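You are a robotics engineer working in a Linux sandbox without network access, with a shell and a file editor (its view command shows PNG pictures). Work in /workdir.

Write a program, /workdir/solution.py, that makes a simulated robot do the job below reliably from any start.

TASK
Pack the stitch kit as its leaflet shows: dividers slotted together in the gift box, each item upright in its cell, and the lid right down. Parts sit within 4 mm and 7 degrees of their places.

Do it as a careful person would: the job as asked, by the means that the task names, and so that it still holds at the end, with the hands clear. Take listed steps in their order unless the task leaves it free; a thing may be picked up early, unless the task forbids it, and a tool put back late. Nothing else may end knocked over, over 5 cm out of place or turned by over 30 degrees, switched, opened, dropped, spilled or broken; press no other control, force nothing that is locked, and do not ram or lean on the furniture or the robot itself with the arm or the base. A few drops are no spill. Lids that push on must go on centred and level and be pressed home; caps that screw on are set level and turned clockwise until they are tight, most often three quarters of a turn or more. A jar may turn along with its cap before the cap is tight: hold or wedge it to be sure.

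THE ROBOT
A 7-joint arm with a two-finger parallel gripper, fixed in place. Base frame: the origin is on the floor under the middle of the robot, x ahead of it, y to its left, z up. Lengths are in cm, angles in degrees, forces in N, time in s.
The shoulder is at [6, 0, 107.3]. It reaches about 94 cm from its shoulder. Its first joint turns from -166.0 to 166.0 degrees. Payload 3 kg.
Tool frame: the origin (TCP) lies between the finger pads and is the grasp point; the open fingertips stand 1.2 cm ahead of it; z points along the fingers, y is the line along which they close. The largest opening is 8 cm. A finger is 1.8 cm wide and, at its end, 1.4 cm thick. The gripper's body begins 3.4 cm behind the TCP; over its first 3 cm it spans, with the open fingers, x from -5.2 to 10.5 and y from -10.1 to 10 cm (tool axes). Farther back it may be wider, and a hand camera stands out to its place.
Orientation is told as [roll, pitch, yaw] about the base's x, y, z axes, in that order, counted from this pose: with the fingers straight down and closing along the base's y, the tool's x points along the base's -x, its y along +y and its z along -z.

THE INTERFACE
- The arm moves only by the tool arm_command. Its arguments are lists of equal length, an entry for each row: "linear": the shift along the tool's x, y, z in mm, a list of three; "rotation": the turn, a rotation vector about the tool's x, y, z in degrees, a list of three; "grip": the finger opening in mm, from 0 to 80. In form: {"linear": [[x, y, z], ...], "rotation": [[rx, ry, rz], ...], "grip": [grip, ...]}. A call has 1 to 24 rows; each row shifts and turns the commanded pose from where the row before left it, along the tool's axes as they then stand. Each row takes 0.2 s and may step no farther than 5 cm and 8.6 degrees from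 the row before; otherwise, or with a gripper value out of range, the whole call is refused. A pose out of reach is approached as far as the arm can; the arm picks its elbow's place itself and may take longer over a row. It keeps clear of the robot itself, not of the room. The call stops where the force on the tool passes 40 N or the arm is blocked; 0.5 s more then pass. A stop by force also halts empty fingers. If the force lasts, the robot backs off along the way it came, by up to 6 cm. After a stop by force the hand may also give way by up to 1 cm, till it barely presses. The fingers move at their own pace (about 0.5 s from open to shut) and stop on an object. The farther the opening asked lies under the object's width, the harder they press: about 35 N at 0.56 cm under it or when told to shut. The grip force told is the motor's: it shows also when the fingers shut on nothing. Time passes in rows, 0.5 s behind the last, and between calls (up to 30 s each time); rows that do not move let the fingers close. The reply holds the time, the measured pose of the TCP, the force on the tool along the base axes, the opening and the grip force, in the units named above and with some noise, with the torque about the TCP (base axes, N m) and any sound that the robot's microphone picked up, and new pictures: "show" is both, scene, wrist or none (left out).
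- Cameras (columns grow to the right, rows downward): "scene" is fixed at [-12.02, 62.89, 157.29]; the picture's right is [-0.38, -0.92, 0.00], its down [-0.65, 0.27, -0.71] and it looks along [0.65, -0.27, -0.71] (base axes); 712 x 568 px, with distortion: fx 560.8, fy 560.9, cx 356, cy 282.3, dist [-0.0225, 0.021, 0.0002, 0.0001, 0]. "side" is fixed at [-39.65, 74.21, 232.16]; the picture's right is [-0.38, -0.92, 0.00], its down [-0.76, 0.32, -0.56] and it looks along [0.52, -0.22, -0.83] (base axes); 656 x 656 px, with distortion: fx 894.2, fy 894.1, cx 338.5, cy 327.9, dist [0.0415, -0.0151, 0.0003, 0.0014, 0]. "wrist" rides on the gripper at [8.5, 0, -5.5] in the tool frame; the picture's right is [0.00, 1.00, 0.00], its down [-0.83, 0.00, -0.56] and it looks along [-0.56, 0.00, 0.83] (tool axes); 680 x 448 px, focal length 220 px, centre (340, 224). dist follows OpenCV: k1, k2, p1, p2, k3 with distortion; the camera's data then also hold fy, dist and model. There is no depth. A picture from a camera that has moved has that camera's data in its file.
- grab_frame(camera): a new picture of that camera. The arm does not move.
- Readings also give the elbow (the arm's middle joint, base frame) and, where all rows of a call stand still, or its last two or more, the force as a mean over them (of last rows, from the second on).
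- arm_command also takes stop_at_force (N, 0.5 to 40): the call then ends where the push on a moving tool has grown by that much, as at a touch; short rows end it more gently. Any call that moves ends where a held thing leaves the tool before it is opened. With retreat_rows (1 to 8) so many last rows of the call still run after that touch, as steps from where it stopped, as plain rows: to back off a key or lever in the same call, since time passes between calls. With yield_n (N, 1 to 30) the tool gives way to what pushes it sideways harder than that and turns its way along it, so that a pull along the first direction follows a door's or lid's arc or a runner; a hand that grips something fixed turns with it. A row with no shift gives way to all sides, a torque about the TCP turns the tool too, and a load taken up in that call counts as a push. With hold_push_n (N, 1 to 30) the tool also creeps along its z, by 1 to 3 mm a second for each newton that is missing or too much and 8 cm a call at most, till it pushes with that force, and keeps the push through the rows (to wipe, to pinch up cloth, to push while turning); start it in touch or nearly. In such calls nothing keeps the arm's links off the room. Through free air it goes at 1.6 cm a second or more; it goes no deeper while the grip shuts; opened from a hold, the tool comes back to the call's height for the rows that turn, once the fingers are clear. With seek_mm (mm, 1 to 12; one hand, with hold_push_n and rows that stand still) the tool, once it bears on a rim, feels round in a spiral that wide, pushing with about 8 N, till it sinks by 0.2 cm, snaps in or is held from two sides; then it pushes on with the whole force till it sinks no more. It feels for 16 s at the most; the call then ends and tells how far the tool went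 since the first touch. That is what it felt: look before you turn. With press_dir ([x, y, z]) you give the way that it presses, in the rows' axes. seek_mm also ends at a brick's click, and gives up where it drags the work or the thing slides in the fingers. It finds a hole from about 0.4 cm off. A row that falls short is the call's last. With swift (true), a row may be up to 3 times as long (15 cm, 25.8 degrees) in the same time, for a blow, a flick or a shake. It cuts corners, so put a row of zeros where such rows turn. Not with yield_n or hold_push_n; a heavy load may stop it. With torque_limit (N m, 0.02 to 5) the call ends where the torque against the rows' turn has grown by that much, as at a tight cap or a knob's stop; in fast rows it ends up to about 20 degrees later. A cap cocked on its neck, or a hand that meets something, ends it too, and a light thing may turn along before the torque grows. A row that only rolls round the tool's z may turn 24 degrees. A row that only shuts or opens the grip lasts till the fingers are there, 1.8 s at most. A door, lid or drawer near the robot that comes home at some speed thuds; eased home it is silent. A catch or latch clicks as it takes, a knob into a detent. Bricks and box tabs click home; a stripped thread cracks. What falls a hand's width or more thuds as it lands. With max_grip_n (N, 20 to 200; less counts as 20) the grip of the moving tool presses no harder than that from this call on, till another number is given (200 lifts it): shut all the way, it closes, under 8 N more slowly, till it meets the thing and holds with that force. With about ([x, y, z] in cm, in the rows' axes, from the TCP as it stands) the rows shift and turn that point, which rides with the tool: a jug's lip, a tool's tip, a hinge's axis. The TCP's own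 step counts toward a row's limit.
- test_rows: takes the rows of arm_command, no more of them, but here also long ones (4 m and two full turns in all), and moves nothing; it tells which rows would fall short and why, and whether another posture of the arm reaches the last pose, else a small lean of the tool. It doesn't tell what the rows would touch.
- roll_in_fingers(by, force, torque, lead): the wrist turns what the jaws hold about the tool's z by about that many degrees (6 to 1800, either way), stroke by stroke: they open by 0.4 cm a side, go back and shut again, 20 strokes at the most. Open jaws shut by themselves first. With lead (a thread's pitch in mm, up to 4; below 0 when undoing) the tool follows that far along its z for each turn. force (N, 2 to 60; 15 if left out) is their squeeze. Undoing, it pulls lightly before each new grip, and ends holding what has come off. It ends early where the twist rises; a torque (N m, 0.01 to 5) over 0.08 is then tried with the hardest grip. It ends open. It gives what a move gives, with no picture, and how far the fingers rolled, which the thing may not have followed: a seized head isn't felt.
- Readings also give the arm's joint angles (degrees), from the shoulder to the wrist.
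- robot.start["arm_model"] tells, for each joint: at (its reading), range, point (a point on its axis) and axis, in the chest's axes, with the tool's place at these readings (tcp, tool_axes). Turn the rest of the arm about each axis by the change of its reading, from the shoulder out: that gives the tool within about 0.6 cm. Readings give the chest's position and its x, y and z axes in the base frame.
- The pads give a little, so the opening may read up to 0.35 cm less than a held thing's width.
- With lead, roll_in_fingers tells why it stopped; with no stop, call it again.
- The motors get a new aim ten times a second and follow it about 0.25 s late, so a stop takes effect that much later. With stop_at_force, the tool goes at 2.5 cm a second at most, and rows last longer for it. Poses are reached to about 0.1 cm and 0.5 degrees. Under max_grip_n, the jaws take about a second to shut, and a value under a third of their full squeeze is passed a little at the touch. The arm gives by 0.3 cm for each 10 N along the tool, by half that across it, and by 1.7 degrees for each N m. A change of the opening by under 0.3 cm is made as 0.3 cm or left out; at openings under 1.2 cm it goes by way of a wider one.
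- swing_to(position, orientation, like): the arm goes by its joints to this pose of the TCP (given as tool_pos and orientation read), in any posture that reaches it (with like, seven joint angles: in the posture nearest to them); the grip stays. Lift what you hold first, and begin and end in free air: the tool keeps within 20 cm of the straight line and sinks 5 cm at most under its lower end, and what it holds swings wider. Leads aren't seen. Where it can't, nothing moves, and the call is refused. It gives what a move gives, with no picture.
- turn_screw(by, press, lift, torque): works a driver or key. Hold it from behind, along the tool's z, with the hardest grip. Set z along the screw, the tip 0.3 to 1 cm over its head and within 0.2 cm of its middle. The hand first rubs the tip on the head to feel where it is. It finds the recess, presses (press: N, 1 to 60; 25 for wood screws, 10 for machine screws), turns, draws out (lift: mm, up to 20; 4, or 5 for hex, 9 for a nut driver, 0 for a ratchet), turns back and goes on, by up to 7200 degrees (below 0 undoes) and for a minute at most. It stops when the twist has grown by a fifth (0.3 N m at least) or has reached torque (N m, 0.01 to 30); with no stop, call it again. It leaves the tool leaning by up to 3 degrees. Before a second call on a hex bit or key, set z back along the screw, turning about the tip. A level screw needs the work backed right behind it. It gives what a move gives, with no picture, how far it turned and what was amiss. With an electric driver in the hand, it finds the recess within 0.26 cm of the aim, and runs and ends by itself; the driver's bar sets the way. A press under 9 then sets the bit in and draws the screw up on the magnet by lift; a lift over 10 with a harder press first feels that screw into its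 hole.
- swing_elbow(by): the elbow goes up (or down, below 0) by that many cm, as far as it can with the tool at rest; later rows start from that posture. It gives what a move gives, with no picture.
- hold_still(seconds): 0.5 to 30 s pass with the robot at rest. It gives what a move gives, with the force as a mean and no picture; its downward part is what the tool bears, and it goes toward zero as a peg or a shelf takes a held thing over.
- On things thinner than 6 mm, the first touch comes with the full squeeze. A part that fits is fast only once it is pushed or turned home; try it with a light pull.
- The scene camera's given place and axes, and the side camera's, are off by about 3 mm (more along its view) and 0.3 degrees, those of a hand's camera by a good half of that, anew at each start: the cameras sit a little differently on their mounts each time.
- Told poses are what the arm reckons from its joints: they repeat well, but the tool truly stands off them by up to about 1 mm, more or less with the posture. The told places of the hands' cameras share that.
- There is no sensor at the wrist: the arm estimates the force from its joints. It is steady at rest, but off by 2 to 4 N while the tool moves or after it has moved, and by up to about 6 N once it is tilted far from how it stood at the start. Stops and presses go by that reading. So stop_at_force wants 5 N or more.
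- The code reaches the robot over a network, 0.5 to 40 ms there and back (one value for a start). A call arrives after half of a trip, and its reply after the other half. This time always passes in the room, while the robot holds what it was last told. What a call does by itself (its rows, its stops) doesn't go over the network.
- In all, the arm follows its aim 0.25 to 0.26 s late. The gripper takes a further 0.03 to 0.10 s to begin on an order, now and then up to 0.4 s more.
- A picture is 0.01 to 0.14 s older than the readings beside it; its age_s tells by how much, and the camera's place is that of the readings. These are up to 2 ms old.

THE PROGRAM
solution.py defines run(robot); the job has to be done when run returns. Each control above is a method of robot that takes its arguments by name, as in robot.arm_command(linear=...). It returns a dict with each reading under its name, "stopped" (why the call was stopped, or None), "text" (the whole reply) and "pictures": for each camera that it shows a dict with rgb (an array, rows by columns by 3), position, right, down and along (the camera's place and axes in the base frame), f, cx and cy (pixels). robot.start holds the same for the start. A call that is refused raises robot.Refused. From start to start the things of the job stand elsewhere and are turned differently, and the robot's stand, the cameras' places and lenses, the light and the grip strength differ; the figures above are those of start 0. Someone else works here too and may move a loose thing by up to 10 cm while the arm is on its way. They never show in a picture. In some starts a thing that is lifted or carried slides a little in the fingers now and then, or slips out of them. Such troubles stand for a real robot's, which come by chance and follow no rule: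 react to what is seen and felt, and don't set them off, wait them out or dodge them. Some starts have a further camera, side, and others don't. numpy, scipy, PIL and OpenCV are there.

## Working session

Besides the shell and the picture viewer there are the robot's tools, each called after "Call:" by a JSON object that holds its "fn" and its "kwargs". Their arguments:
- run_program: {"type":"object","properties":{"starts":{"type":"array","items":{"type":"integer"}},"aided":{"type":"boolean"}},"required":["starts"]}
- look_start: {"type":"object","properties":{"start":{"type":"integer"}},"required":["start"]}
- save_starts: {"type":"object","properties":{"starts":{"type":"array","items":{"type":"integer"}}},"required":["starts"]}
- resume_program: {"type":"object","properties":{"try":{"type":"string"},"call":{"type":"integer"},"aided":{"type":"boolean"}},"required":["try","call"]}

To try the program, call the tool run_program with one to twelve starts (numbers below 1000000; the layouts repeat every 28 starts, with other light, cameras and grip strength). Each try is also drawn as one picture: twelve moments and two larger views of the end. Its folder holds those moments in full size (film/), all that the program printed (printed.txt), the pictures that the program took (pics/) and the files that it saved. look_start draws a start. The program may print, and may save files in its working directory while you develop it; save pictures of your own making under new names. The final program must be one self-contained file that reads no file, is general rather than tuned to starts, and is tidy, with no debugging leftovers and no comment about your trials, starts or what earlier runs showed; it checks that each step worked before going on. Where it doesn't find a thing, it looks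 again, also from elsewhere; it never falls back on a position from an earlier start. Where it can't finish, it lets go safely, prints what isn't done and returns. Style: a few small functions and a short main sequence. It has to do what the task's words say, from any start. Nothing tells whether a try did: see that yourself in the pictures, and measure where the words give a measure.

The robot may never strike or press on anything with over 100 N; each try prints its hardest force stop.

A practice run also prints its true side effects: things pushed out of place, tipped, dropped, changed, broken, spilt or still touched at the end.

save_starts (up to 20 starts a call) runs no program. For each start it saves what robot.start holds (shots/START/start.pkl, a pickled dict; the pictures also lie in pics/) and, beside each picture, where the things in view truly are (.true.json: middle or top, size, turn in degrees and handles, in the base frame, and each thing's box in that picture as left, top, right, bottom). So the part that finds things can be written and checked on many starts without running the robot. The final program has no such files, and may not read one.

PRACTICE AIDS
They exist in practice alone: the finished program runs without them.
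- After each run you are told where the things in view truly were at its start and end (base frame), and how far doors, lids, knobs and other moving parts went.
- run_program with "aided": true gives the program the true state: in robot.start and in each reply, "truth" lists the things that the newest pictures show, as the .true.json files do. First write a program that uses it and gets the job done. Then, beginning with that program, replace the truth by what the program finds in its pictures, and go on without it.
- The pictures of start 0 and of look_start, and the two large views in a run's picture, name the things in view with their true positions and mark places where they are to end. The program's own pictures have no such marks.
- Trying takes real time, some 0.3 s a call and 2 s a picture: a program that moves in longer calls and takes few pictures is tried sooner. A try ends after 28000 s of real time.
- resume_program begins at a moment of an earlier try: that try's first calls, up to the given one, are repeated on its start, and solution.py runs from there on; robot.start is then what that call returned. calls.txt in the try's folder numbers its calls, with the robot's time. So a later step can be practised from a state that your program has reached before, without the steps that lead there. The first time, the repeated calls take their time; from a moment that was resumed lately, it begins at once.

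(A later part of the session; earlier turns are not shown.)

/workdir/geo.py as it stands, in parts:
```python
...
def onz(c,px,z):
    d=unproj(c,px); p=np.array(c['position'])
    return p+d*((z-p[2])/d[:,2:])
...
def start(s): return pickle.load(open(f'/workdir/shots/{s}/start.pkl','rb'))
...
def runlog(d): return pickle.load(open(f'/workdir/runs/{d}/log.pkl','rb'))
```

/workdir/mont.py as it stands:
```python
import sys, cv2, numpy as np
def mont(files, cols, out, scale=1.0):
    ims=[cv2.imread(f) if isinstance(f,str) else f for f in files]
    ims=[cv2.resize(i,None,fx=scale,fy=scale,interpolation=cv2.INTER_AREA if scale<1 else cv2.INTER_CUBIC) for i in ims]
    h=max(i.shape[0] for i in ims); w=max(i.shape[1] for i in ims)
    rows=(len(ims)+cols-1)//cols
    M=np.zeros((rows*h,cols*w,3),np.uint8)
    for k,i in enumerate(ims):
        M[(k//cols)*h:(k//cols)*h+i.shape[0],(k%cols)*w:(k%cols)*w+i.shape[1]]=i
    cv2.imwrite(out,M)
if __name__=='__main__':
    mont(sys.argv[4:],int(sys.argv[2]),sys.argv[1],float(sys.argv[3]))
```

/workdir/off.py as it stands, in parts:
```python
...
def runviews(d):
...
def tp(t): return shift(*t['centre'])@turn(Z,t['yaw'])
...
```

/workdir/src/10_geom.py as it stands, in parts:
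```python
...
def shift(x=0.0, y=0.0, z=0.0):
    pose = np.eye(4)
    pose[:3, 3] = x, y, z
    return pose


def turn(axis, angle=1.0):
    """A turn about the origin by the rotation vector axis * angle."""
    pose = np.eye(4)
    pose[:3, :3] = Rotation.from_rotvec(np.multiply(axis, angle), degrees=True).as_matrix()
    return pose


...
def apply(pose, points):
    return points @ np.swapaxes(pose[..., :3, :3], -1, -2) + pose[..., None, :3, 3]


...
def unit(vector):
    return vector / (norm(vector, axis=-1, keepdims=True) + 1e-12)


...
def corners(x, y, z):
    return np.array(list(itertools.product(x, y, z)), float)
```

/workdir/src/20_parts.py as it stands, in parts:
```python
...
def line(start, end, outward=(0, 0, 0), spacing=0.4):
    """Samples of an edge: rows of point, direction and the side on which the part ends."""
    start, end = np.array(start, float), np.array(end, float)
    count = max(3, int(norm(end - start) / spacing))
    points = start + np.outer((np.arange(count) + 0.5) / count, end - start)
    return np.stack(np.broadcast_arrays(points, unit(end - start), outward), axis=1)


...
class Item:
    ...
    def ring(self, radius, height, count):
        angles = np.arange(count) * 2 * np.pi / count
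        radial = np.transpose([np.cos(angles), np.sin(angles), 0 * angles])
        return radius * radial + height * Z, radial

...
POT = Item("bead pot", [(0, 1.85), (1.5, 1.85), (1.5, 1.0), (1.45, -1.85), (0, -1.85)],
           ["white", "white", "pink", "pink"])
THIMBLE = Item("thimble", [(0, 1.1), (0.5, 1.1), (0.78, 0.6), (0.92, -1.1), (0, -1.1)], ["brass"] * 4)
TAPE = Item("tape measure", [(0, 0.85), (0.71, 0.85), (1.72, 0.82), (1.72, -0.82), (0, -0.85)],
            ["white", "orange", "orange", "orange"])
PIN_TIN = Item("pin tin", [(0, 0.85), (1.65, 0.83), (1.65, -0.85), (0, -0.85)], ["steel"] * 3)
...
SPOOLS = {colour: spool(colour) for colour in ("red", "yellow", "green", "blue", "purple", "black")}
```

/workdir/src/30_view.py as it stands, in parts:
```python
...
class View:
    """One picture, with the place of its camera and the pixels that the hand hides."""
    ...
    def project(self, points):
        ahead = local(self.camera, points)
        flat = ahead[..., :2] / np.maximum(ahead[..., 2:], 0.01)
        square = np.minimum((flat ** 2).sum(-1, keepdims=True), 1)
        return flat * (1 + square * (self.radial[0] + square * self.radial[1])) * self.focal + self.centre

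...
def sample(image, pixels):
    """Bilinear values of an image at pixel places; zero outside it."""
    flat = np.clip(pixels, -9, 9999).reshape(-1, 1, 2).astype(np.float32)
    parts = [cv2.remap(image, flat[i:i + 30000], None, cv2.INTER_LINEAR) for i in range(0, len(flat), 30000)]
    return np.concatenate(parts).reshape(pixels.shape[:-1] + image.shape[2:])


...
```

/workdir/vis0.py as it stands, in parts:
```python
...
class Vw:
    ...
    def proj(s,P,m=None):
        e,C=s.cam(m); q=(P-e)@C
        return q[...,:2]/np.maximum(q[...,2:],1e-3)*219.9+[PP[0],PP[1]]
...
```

View /workdir/v/a.png

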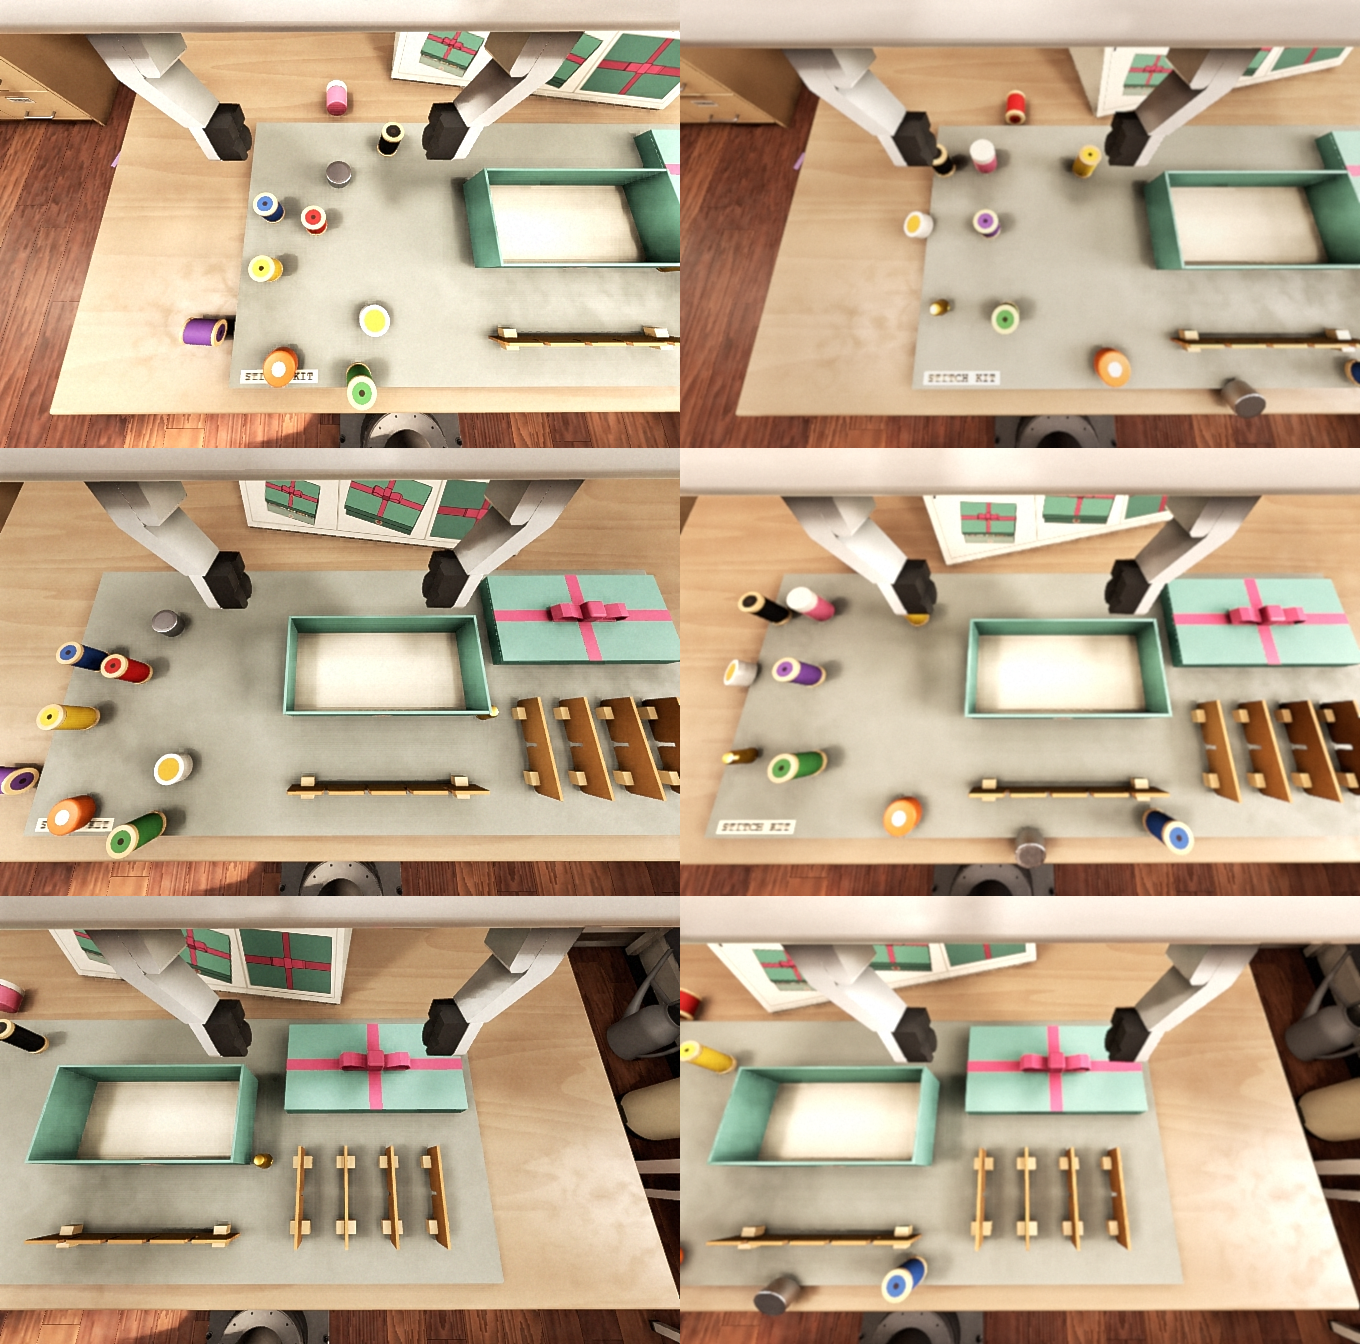

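```bash
cd /workdir && cat > t3.py <<'EOF'
from off import *
import collections,pickle
D=collections.defaultdict(list)
def hsv(c): 
    h=cv2.cvtColor((np.array(c,np.float32)/255).reshape(-1,1,3),cv2.COLOR_RGB2HSV).reshape(-1,3); return h
parts={c+' thread spool':SPOOLS[c] for c in SPOOLS}; parts.update({'pink bead pot':POT,'brass thimble':THIMBLE,'orange tape measure':TAPE,'silver pin tin':PIN_TIN})
def add(v,name,P,N=None,s=''):
    if N is not None: P=P[(unit(v.eye-P)*N).sum(1)>.35]
    if not len(P): return
    px=v.project(P); ok=sample(v.clear,px)>.99
    if ok.sum()>3: D[name].append((s,np.median(sample(v.rgb,px[ok]),0)))
for d in ['006_start1','006_start5','006_start8','006_start18','006_start26','006_start27']:
    V=runviews(d); T=V[0].truth if V[0].truth else None
    T=geo.runlog(d)[0][2]['truth']; box=tp(T[0])@shift(z=2.3)
    for k,v in list(V.items())[1:]:
        for t in T:
            if t['name'] in parts and t['tilt']<2 and norm(v.eye-t['centre'])<40:
                p=parts[t['name']]
                for i,c in enumerate(p.colours):
                    r,z=p.profile[i:i+2].mean(0); P,R=p.ring(r,z,16); N=p.normals[i,0]*R+p.normals[i,1]*Z
                    add(v,c+('-top' if abs(p.normals[i,1])>.7 else '-side')+('(pot)' if p is POT and c=='white' else ''),P+t['centre'],N,d)
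        add(v,'mat',apply(box,corners(np.linspace(-35,35,20),np.linspace(-16,12,10),[-4.6])),None,d)
        add(v,'wood',apply(box,np.r_[corners(np.linspace(-55,-45,5),np.linspace(-16,12,10),[-5.9]),corners(np.linspace(-35,35,20),[-20.5,16.5],[-5.9])]),None,d)
        for s in(-1,1):
            add(v,'wall',apply(box,corners(np.linspace(-9,9,9),[s*5.35],[-1.5])),-s*box[:3,1],d); add(v,'wall',apply(box,corners(np.linspace(-9,9,9),[s*5.65],[-1.5])),s*box[:3,1],d)
        add(v,'lid',apply(box,corners(np.linspace(17,36,9),[3,11],[-2.7])),None,d)
        add(v,'floor',apply(box,corners(np.linspace(-6,6,9),[0,2],[-4.2])),None,d) if k<6 else None
        for s in(-1,1):
            add(v,'div',apply(tp(T[1]),corners(np.linspace(-8,8,5),[s*.15],[0,.7])),s*box[:3,1],d)
            add(v,'div',apply(tp(T[2]),corners([-2,-1,1,2],[s*.15],[.5,1])),s*tp(T[2])[:3,1],d)
for n,L in sorted(D.items()):
    H=hsv([c for s,c in L]); H[:,0]=np.where(H[:,0]>345,H[:,0]-360,H[:,0])
    print(f"{n:18s} n={len(L):3d}",*[np.percentile(H[:,k],[3,15,50,85,97]).round(0 if k==0 else 2) for k in range(3)])
for n in ('mat','wood'):
  for d in sorted({s for s,c in D[n]}):
    C=np.array([c for s,c in D[n] if s==d]); print(n,d,np.median(C/C[:,1:2],0), (C/C[:,1:2]).std(0))
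EOF
python3 t3.py
```

```text
black-side         n= 30 [ 14.  19.  30. 208. 257.] [0.13 0.18 0.4  0.55 0.62] [0.02 0.03 0.05 0.09 0.13]
black-top          n=176 [  5.  16.  30. 236. 315.] [0.14 0.3  0.47 0.72 0.91] [0.13 0.2  0.31 0.47 0.65]
blue-side          n= 23 [217. 219. 220. 222. 223.] [0.63 0.66 0.73 0.77 0.79] [0.15 0.17 0.25 0.45 0.57]
blue-top           n= 26 [216. 218. 220. 222. 225.] [0.33 0.45 0.52 0.57 0.59] [0.5  0.69 0.77 0.83 0.87]
brass-side         n= 50 [ 30.  33.  36.  41. 122.] [0.31 0.55 0.82 0.9  0.93] [0.2  0.34 0.44 0.57 0.67]
brass-top          n= 28 [24. 30. 35. 55. 78.] [0.21 0.37 0.63 0.91 0.96] [0.19 0.3  0.6  0.99 1.  ]
cream-side         n=260 [24. 30. 35. 43. 54.] [0.14 0.26 0.42 0.55 0.69] [0.3  0.47 0.76 0.95 1.  ]
cream-top          n=150 [32. 37. 42. 55. 60.] [0.06 0.16 0.27 0.39 0.48] [0.77 0.89 0.99 1.   1.  ]
div                n= 77 [25. 27. 29. 31. 38.] [0.48 0.69 0.76 0.81 0.85] [0.2  0.29 0.42 0.63 0.87]
floor              n= 30 [ 32.  36.  45.  63. 140.] [0.   0.03 0.11 0.17 0.21] [0.79 0.87 0.99 1.   1.  ]
green-side         n= 11 [ 98. 100. 107. 119. 129.] [0.5  0.51 0.59 0.67 0.74] [0.19 0.26 0.4  0.62 0.75]
green-top          n= 17 [ 98. 101. 104. 112. 117.] [0.4  0.44 0.49 0.54 0.55] [0.5  0.57 0.64 0.77 0.89]
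lid                n= 52 [ 87. 111. 140. 178. 231.] [0.06 0.08 0.13 0.18 0.23] [0.76 0.8  0.88 0.96 1.  ]
mat                n= 92 [ 29.  35.  45.  77. 151.] [0.03 0.13 0.19 0.24 0.27] [0.48 0.56 0.65 0.75 0.83]
orange-side        n= 13 [15. 16. 18. 21. 28.] [0.73 0.78 0.87 0.92 0.94] [0.32 0.4  0.63 0.8  0.91]
orange-top         n= 22 [19. 23. 27. 34. 35.] [0.59 0.62 0.75 0.84 0.89] [0.77 0.89 0.95 1.   1.  ]
pink-side          n= 13 [-10.  -9.  -8.  -7. 215.] [0.57 0.59 0.6  0.63 0.67] [0.31 0.47 0.62 0.71 0.77]
purple-side        n= 23 [267. 269. 288. 310. 322.] [0.28 0.49 0.53 0.61 0.78] [0.12 0.17 0.49 0.56 0.78]
purple-top         n= 22 [271. 277. 295. 300. 310.] [0.37 0.39 0.43 0.48 0.51] [0.44 0.58 0.69 0.77 0.99]
red-side           n= 18 [0. 1. 1. 2. 3.] [0.72 0.8  0.9  0.93 0.94] [0.32 0.43 0.61 0.86 0.91]
red-top            n= 16 [2. 2. 2. 3. 4.] [0.71 0.74 0.79 0.84 0.87] [0.68 0.82 0.9  0.93 0.99]
steel-side         n= 24 [ 19.  28.  37.  44. 168.] [0.05 0.17 0.23 0.29 0.56] [0.2  0.27 0.35 0.43 0.51]
steel-top          n= 33 [  9.  16.  21.  49. 191.] [0.   0.02 0.2  0.37 0.43] [0.14 0.2  0.45 0.98 1.  ]
wall               n= 73 [130. 132. 137. 167. 174.] [0.21 0.25 0.3  0.33 0.39] [0.25 0.39 0.47 0.62 0.64]
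white-side(pot)    n= 14 [ 12.  32.  36.  50. 203.] [0.04 0.06 0.15 0.2  0.29] [0.5  0.7  0.88 0.92 0.98]
white-top          n= 21 [ 25.  31.  47. 192. 200.] [0.   0.   0.03 0.09 0.13] [0.87 0.95 0.99 1.   1.  ]
white-top(pot)     n= 18 [ 33.  39.  93. 193. 276.] [0.   0.   0.03 0.08 0.12] [0.85 0.92 1.   1.   1.  ]
wood               n= 92 [ 25.  29.  33.  66. 154.] [0.09 0.14 0.3  0.41 0.48] [0.61 0.68 0.81 0.89 0.99]
yellow-side        n= 29 [33. 35. 41. 46. 97.] [0.59 0.71 0.83 0.92 0.94] [0.43 0.51 0.71 0.92 0.96]
yellow-top         n= 30 [44. 48. 53. 59. 60.] [0.51 0.54 0.66 0.72 0.77] [0.86 0.94 1.   1.   1.  ]
mat 006_start1 [1.05 1.   0.83] [0.06 0.   0.02]
mat 006_start18 [0.99 1.   0.94] [0.04 0.   0.03]
mat 006_start26 [1.1  1.   0.86] [0.07 0.   0.02]
mat 006_start27 [1.07 1.   0.85] [0.04 0.   0.03]
mat 006_start5 [1.03 1.   0.87] [0.06 0.   0.03]
mat 006_start8 [1.05 1.   0.85] [0.05 0.   0.02]
wood 006_start1 [1.2  1.   0.76] [0.15 0.   0.05]
wood 006_start18 [1.09 1.   0.89] [0.13 0.   0.07]
wood 006_start26 [1.25 1.   0.77] [0.13 0.   0.07]
wood 006_start27 [1.19 1.   0.79] [0.13 0.   0.05]
wood 006_start5 [1.08 1.   0.82] [0.1  0.   0.05]
wood 006_start8 [1.14 1.   0.81] [0.14 0.   0.05]
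```

```bash
cd /workdir && python3 -c "
from mont import mont
import cv2
mont([cv2.imread(f'shots/{s}/pics/000_scene.png')[100:500,150:650] for s in range(0,28,2)][:12],4,'v/a.png',.68)"; ls shots/0 shots/0/pics
```

```text
shots/0:
pics
start.pkl

shots/0/pics:
000_scene.json
000_scene.png
000_scene.true.json
000_side.json
000_side.png
000_side.true.json
000_wrist.json
000_wrist.png
000_wrist.true.json
```

View /workdir/v/a.png

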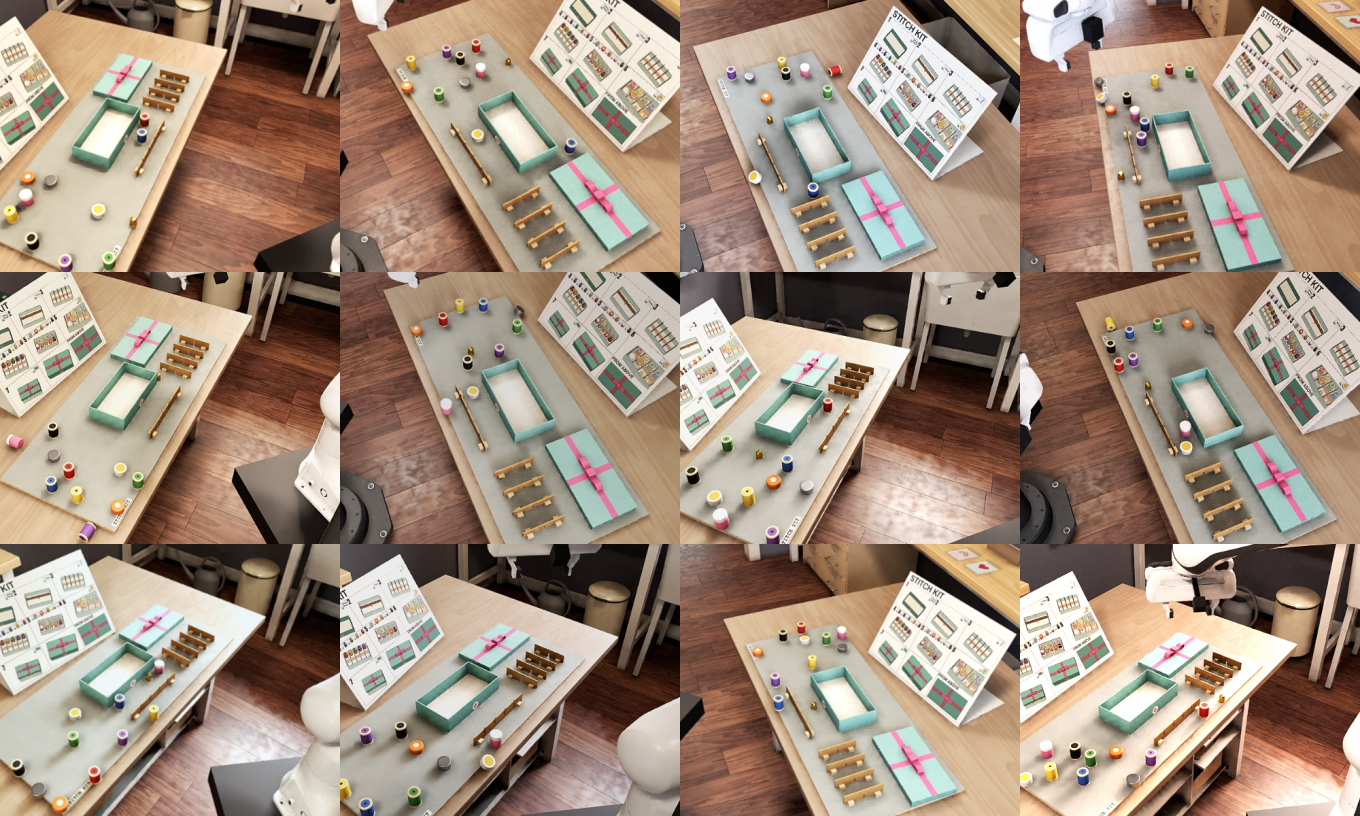

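```bash
cd /workdir && sed -e 's/    for k,v in list(V.items())\[1:\]:/    g=np.median(np.concatenate([sample(v.rgb,v.project(apply(box,corners(np.linspace(-30,10,20),np.linspace(-12,-6,4),[-4.6])))) for v in list(V.values())[1:3]]),0); g=g.min()\/g\n    for v in V.values(): v.rgb=np.minimum(v.rgb*g\/g.min(),255)\n&/' t3.py > t4.py && python3 t4.py | head -30; python3 -c "
from mont import mont
import cv2
a=cv2.imread('shots/0/pics/000_scene.png'); b=cv2.imread('shots/0/pics/000_side.png')
mont([a,b],2,'v/a.png',1)"
```

```text
black-side         n= 30 [  6.  14.  28. 241. 278.] [0.14 0.16 0.26 0.45 0.55] [0.02 0.03 0.05 0.09 0.13]
black-top          n=176 [ -0.  12.  31. 247. 320.] [0.12 0.23 0.42 0.69 0.89] [0.14 0.2  0.31 0.48 0.73]
blue-side          n= 23 [220. 222. 223. 224. 225.] [0.69 0.71 0.77 0.82 0.83] [0.18 0.2  0.3  0.52 0.66]
blue-top           n= 26 [219. 220. 223. 224. 226.] [0.42 0.54 0.59 0.65 0.67] [0.55 0.81 0.92 0.98 1.  ]
brass-side         n= 50 [ 31.  34.  37.  42. 151.] [0.24 0.49 0.78 0.87 0.91] [0.2  0.34 0.44 0.57 0.68]
brass-top          n= 28 [26. 29. 36. 60. 96.] [0.08 0.22 0.57 0.89 0.95] [0.19 0.3  0.6  0.99 1.  ]
cream-side         n=260 [ 22.  30.  35.  46. 121.] [0.07 0.17 0.32 0.48 0.62] [0.3  0.47 0.76 0.96 1.  ]
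cream-top          n=150 [  0.  34.  44.  60. 168.] [0.   0.03 0.15 0.27 0.35] [0.77 0.89 0.99 1.   1.  ]
div                n= 77 [26. 27. 29. 32. 36.] [0.4  0.65 0.72 0.78 0.81] [0.2  0.29 0.42 0.63 0.88]
floor              n= 30 [ -2.  27. 180. 214. 313.] [0.   0.   0.01 0.04 0.09] [0.8  0.88 1.   1.   1.  ]
green-side         n= 11 [104. 107. 115. 123. 130.] [0.44 0.5  0.53 0.63 0.7 ] [0.21 0.27 0.42 0.62 0.81]
green-top          n= 17 [110. 113. 115. 117. 118.] [0.34 0.39 0.43 0.48 0.48] [0.51 0.62 0.7  0.83 0.92]
lid                n= 52 [179. 180. 187. 192. 221.] [0.06 0.14 0.19 0.24 0.27] [0.79 0.86 0.95 1.   1.  ]
mat                n= 92 [ 14.  27.  55. 153. 280.] [0.01 0.02 0.05 0.1  0.16] [0.51 0.59 0.66 0.76 0.85]
orange-side        n= 13 [15. 16. 18. 21. 31.] [0.7  0.75 0.87 0.91 0.93] [0.33 0.4  0.63 0.8  0.91]
orange-top         n= 22 [20. 24. 28. 34. 36.] [0.52 0.59 0.74 0.81 0.87] [0.77 0.89 0.96 1.   1.  ]
pink-side          n= 13 [-15. -14. -10. 344. 345.] [0.55 0.57 0.58 0.62 0.68] [0.31 0.47 0.62 0.71 0.77]
purple-side        n= 23 [267. 270. 275. 295. 305.] [0.3  0.51 0.56 0.64 0.75] [0.12 0.17 0.58 0.66 0.79]
purple-top         n= 22 [270. 274. 277. 284. 287.] [0.39 0.42 0.48 0.53 0.55] [0.53 0.63 0.79 0.9  1.  ]
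red-side           n= 18 [-1. -1.  0.  1.  1.] [0.67 0.76 0.88 0.91 0.93] [0.32 0.43 0.61 0.86 0.91]
red-top            n= 16 [-1. -1. -0.  1.  2.] [0.67 0.68 0.74 0.8  0.84] [0.68 0.82 0.9  0.93 0.99]
steel-side         n= 24 [  9.  17.  27.  44. 260.] [0.01 0.04 0.08 0.13 0.46] [0.2  0.27 0.35 0.43 0.51]
steel-top          n= 33 [ -5.   0.  11. 338. 344.] [0.   0.02 0.11 0.21 0.29] [0.14 0.2  0.45 1.   1.  ]
wall               n= 73 [154. 157. 163. 171. 178.] [0.28 0.3  0.33 0.35 0.39] [0.25 0.41 0.51 0.64 0.68]
white-side(pot)    n= 14 [ -3.  17. 202. 284. 344.] [0.01 0.02 0.05 0.17 0.24] [0.51 0.71 0.88 0.95 0.99]
white-top          n= 21 [ -1.   0. 180. 249. 286.] [0.   0.   0.02 0.04 0.08] [0.89 1.   1.   1.   1.  ]
white-top(pot)     n= 18 [ 92. 180. 186. 276. 310.] [0.   0.   0.   0.03 0.03] [0.85 0.94 1.   1.   1.  ]
wood               n= 92 [ 18.  24.  30. 161. 197.] [0.03 0.09 0.2  0.31 0.36] [0.62 0.68 0.82 0.92 1.  ]
yellow-side        n= 29 [35. 38. 43. 52. 92.] [0.56 0.66 0.81 0.9  0.92] [0.43 0.51 0.71 0.93 0.97]
yellow-top         n= 30 [48. 51. 57. 60. 61.] [0.42 0.47 0.59 0.66 0.72] [0.88 0.95 1.   1.   1.  ]
```

View /workdir/v/a.png

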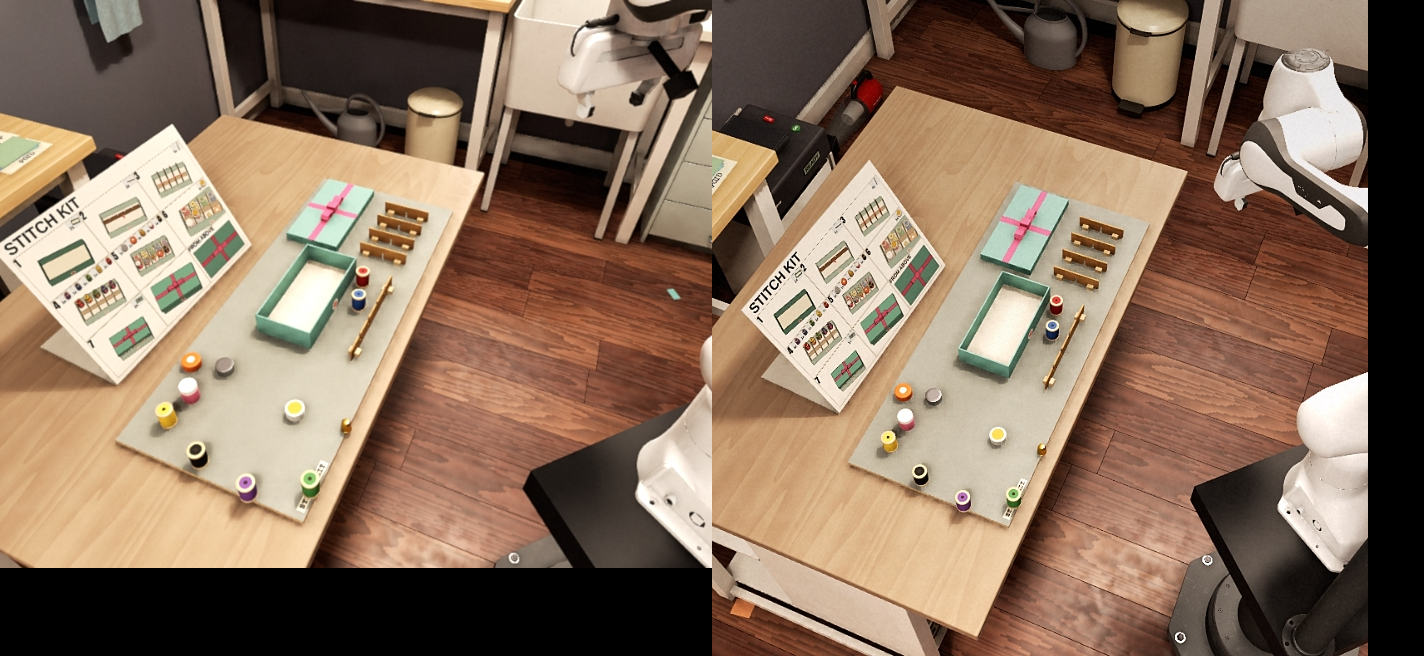

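```bash
cd /workdir && cat > t5.py <<'EOF'
from off import *
s=geo.start(0)['pictures']; a,b=s['scene'],s['side']
fl=geo.onz(a,(117,385),73.7)[0]; fr=geo.onz(a,(251,247),73.7)[0]
print(fl,fr,geo.onz(b,(126,412),73.7),geo.onz(b,(233,265),73.7),norm(fl-fr))
from scipy.optimize import least_squares
def P(x): return shift(x[0],x[1],73.7)@turn(Z,x[2])@turn(X,-x[3])
def res(x):
    C=apply(P(x),np.array([[-x[4],0,0],[x[4],0,0],[x[4],0,x[5]],[-x[4],0,x[5]]]))
    return np.r_[(geo.proj(a,C[:3])-[(117,385),(251,247),(172,125)]).ravel(),(geo.proj(b,C)-[(126,412),(233,265),(158,161),(30,312)]).ravel()]
r=least_squares(res,[*(fl+fr)[:2]/2,-45,25,21,30]); print(r.x,r.fun)
x=r.x; v=View(a); g=corners(np.arange(-24,24,.05),[0],np.arange(33,-3,-.05)).reshape(960,720,3).transpose(1,0,2)
im=sample(v.rgb,v.project(apply(P(x),g.reshape(-1,3)))).reshape(720,960,3)[...,::-1].astype(np.uint8).copy()
for k in range(-20,21,5): cv2.line(im,(480+20*k,640),(480+20*k,680),(255,0,0))
for k in range(0,31,5): cv2.line(im,(20,660-20*k),(60,660-20*k),(255,0,0))
cv2.imwrite('v/a.png',im)
EOF
python3 t5.py
```

```text
[57.93 80.22 73.7 ] [85.14 48.26 73.7 ] [[57.65 80.28 73.7 ]] [[85.17 48.35 73.7 ]] 41.96996534428563
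[ 71.43  64.34 -48.88  28.93  21.12  30.1 ] [ 0.05  1.76 -0.93 -0.27  0.51  2.17  0.36  0.4  -0.49 -0.35  0.18 -1.39  0.14 -1.79]
```

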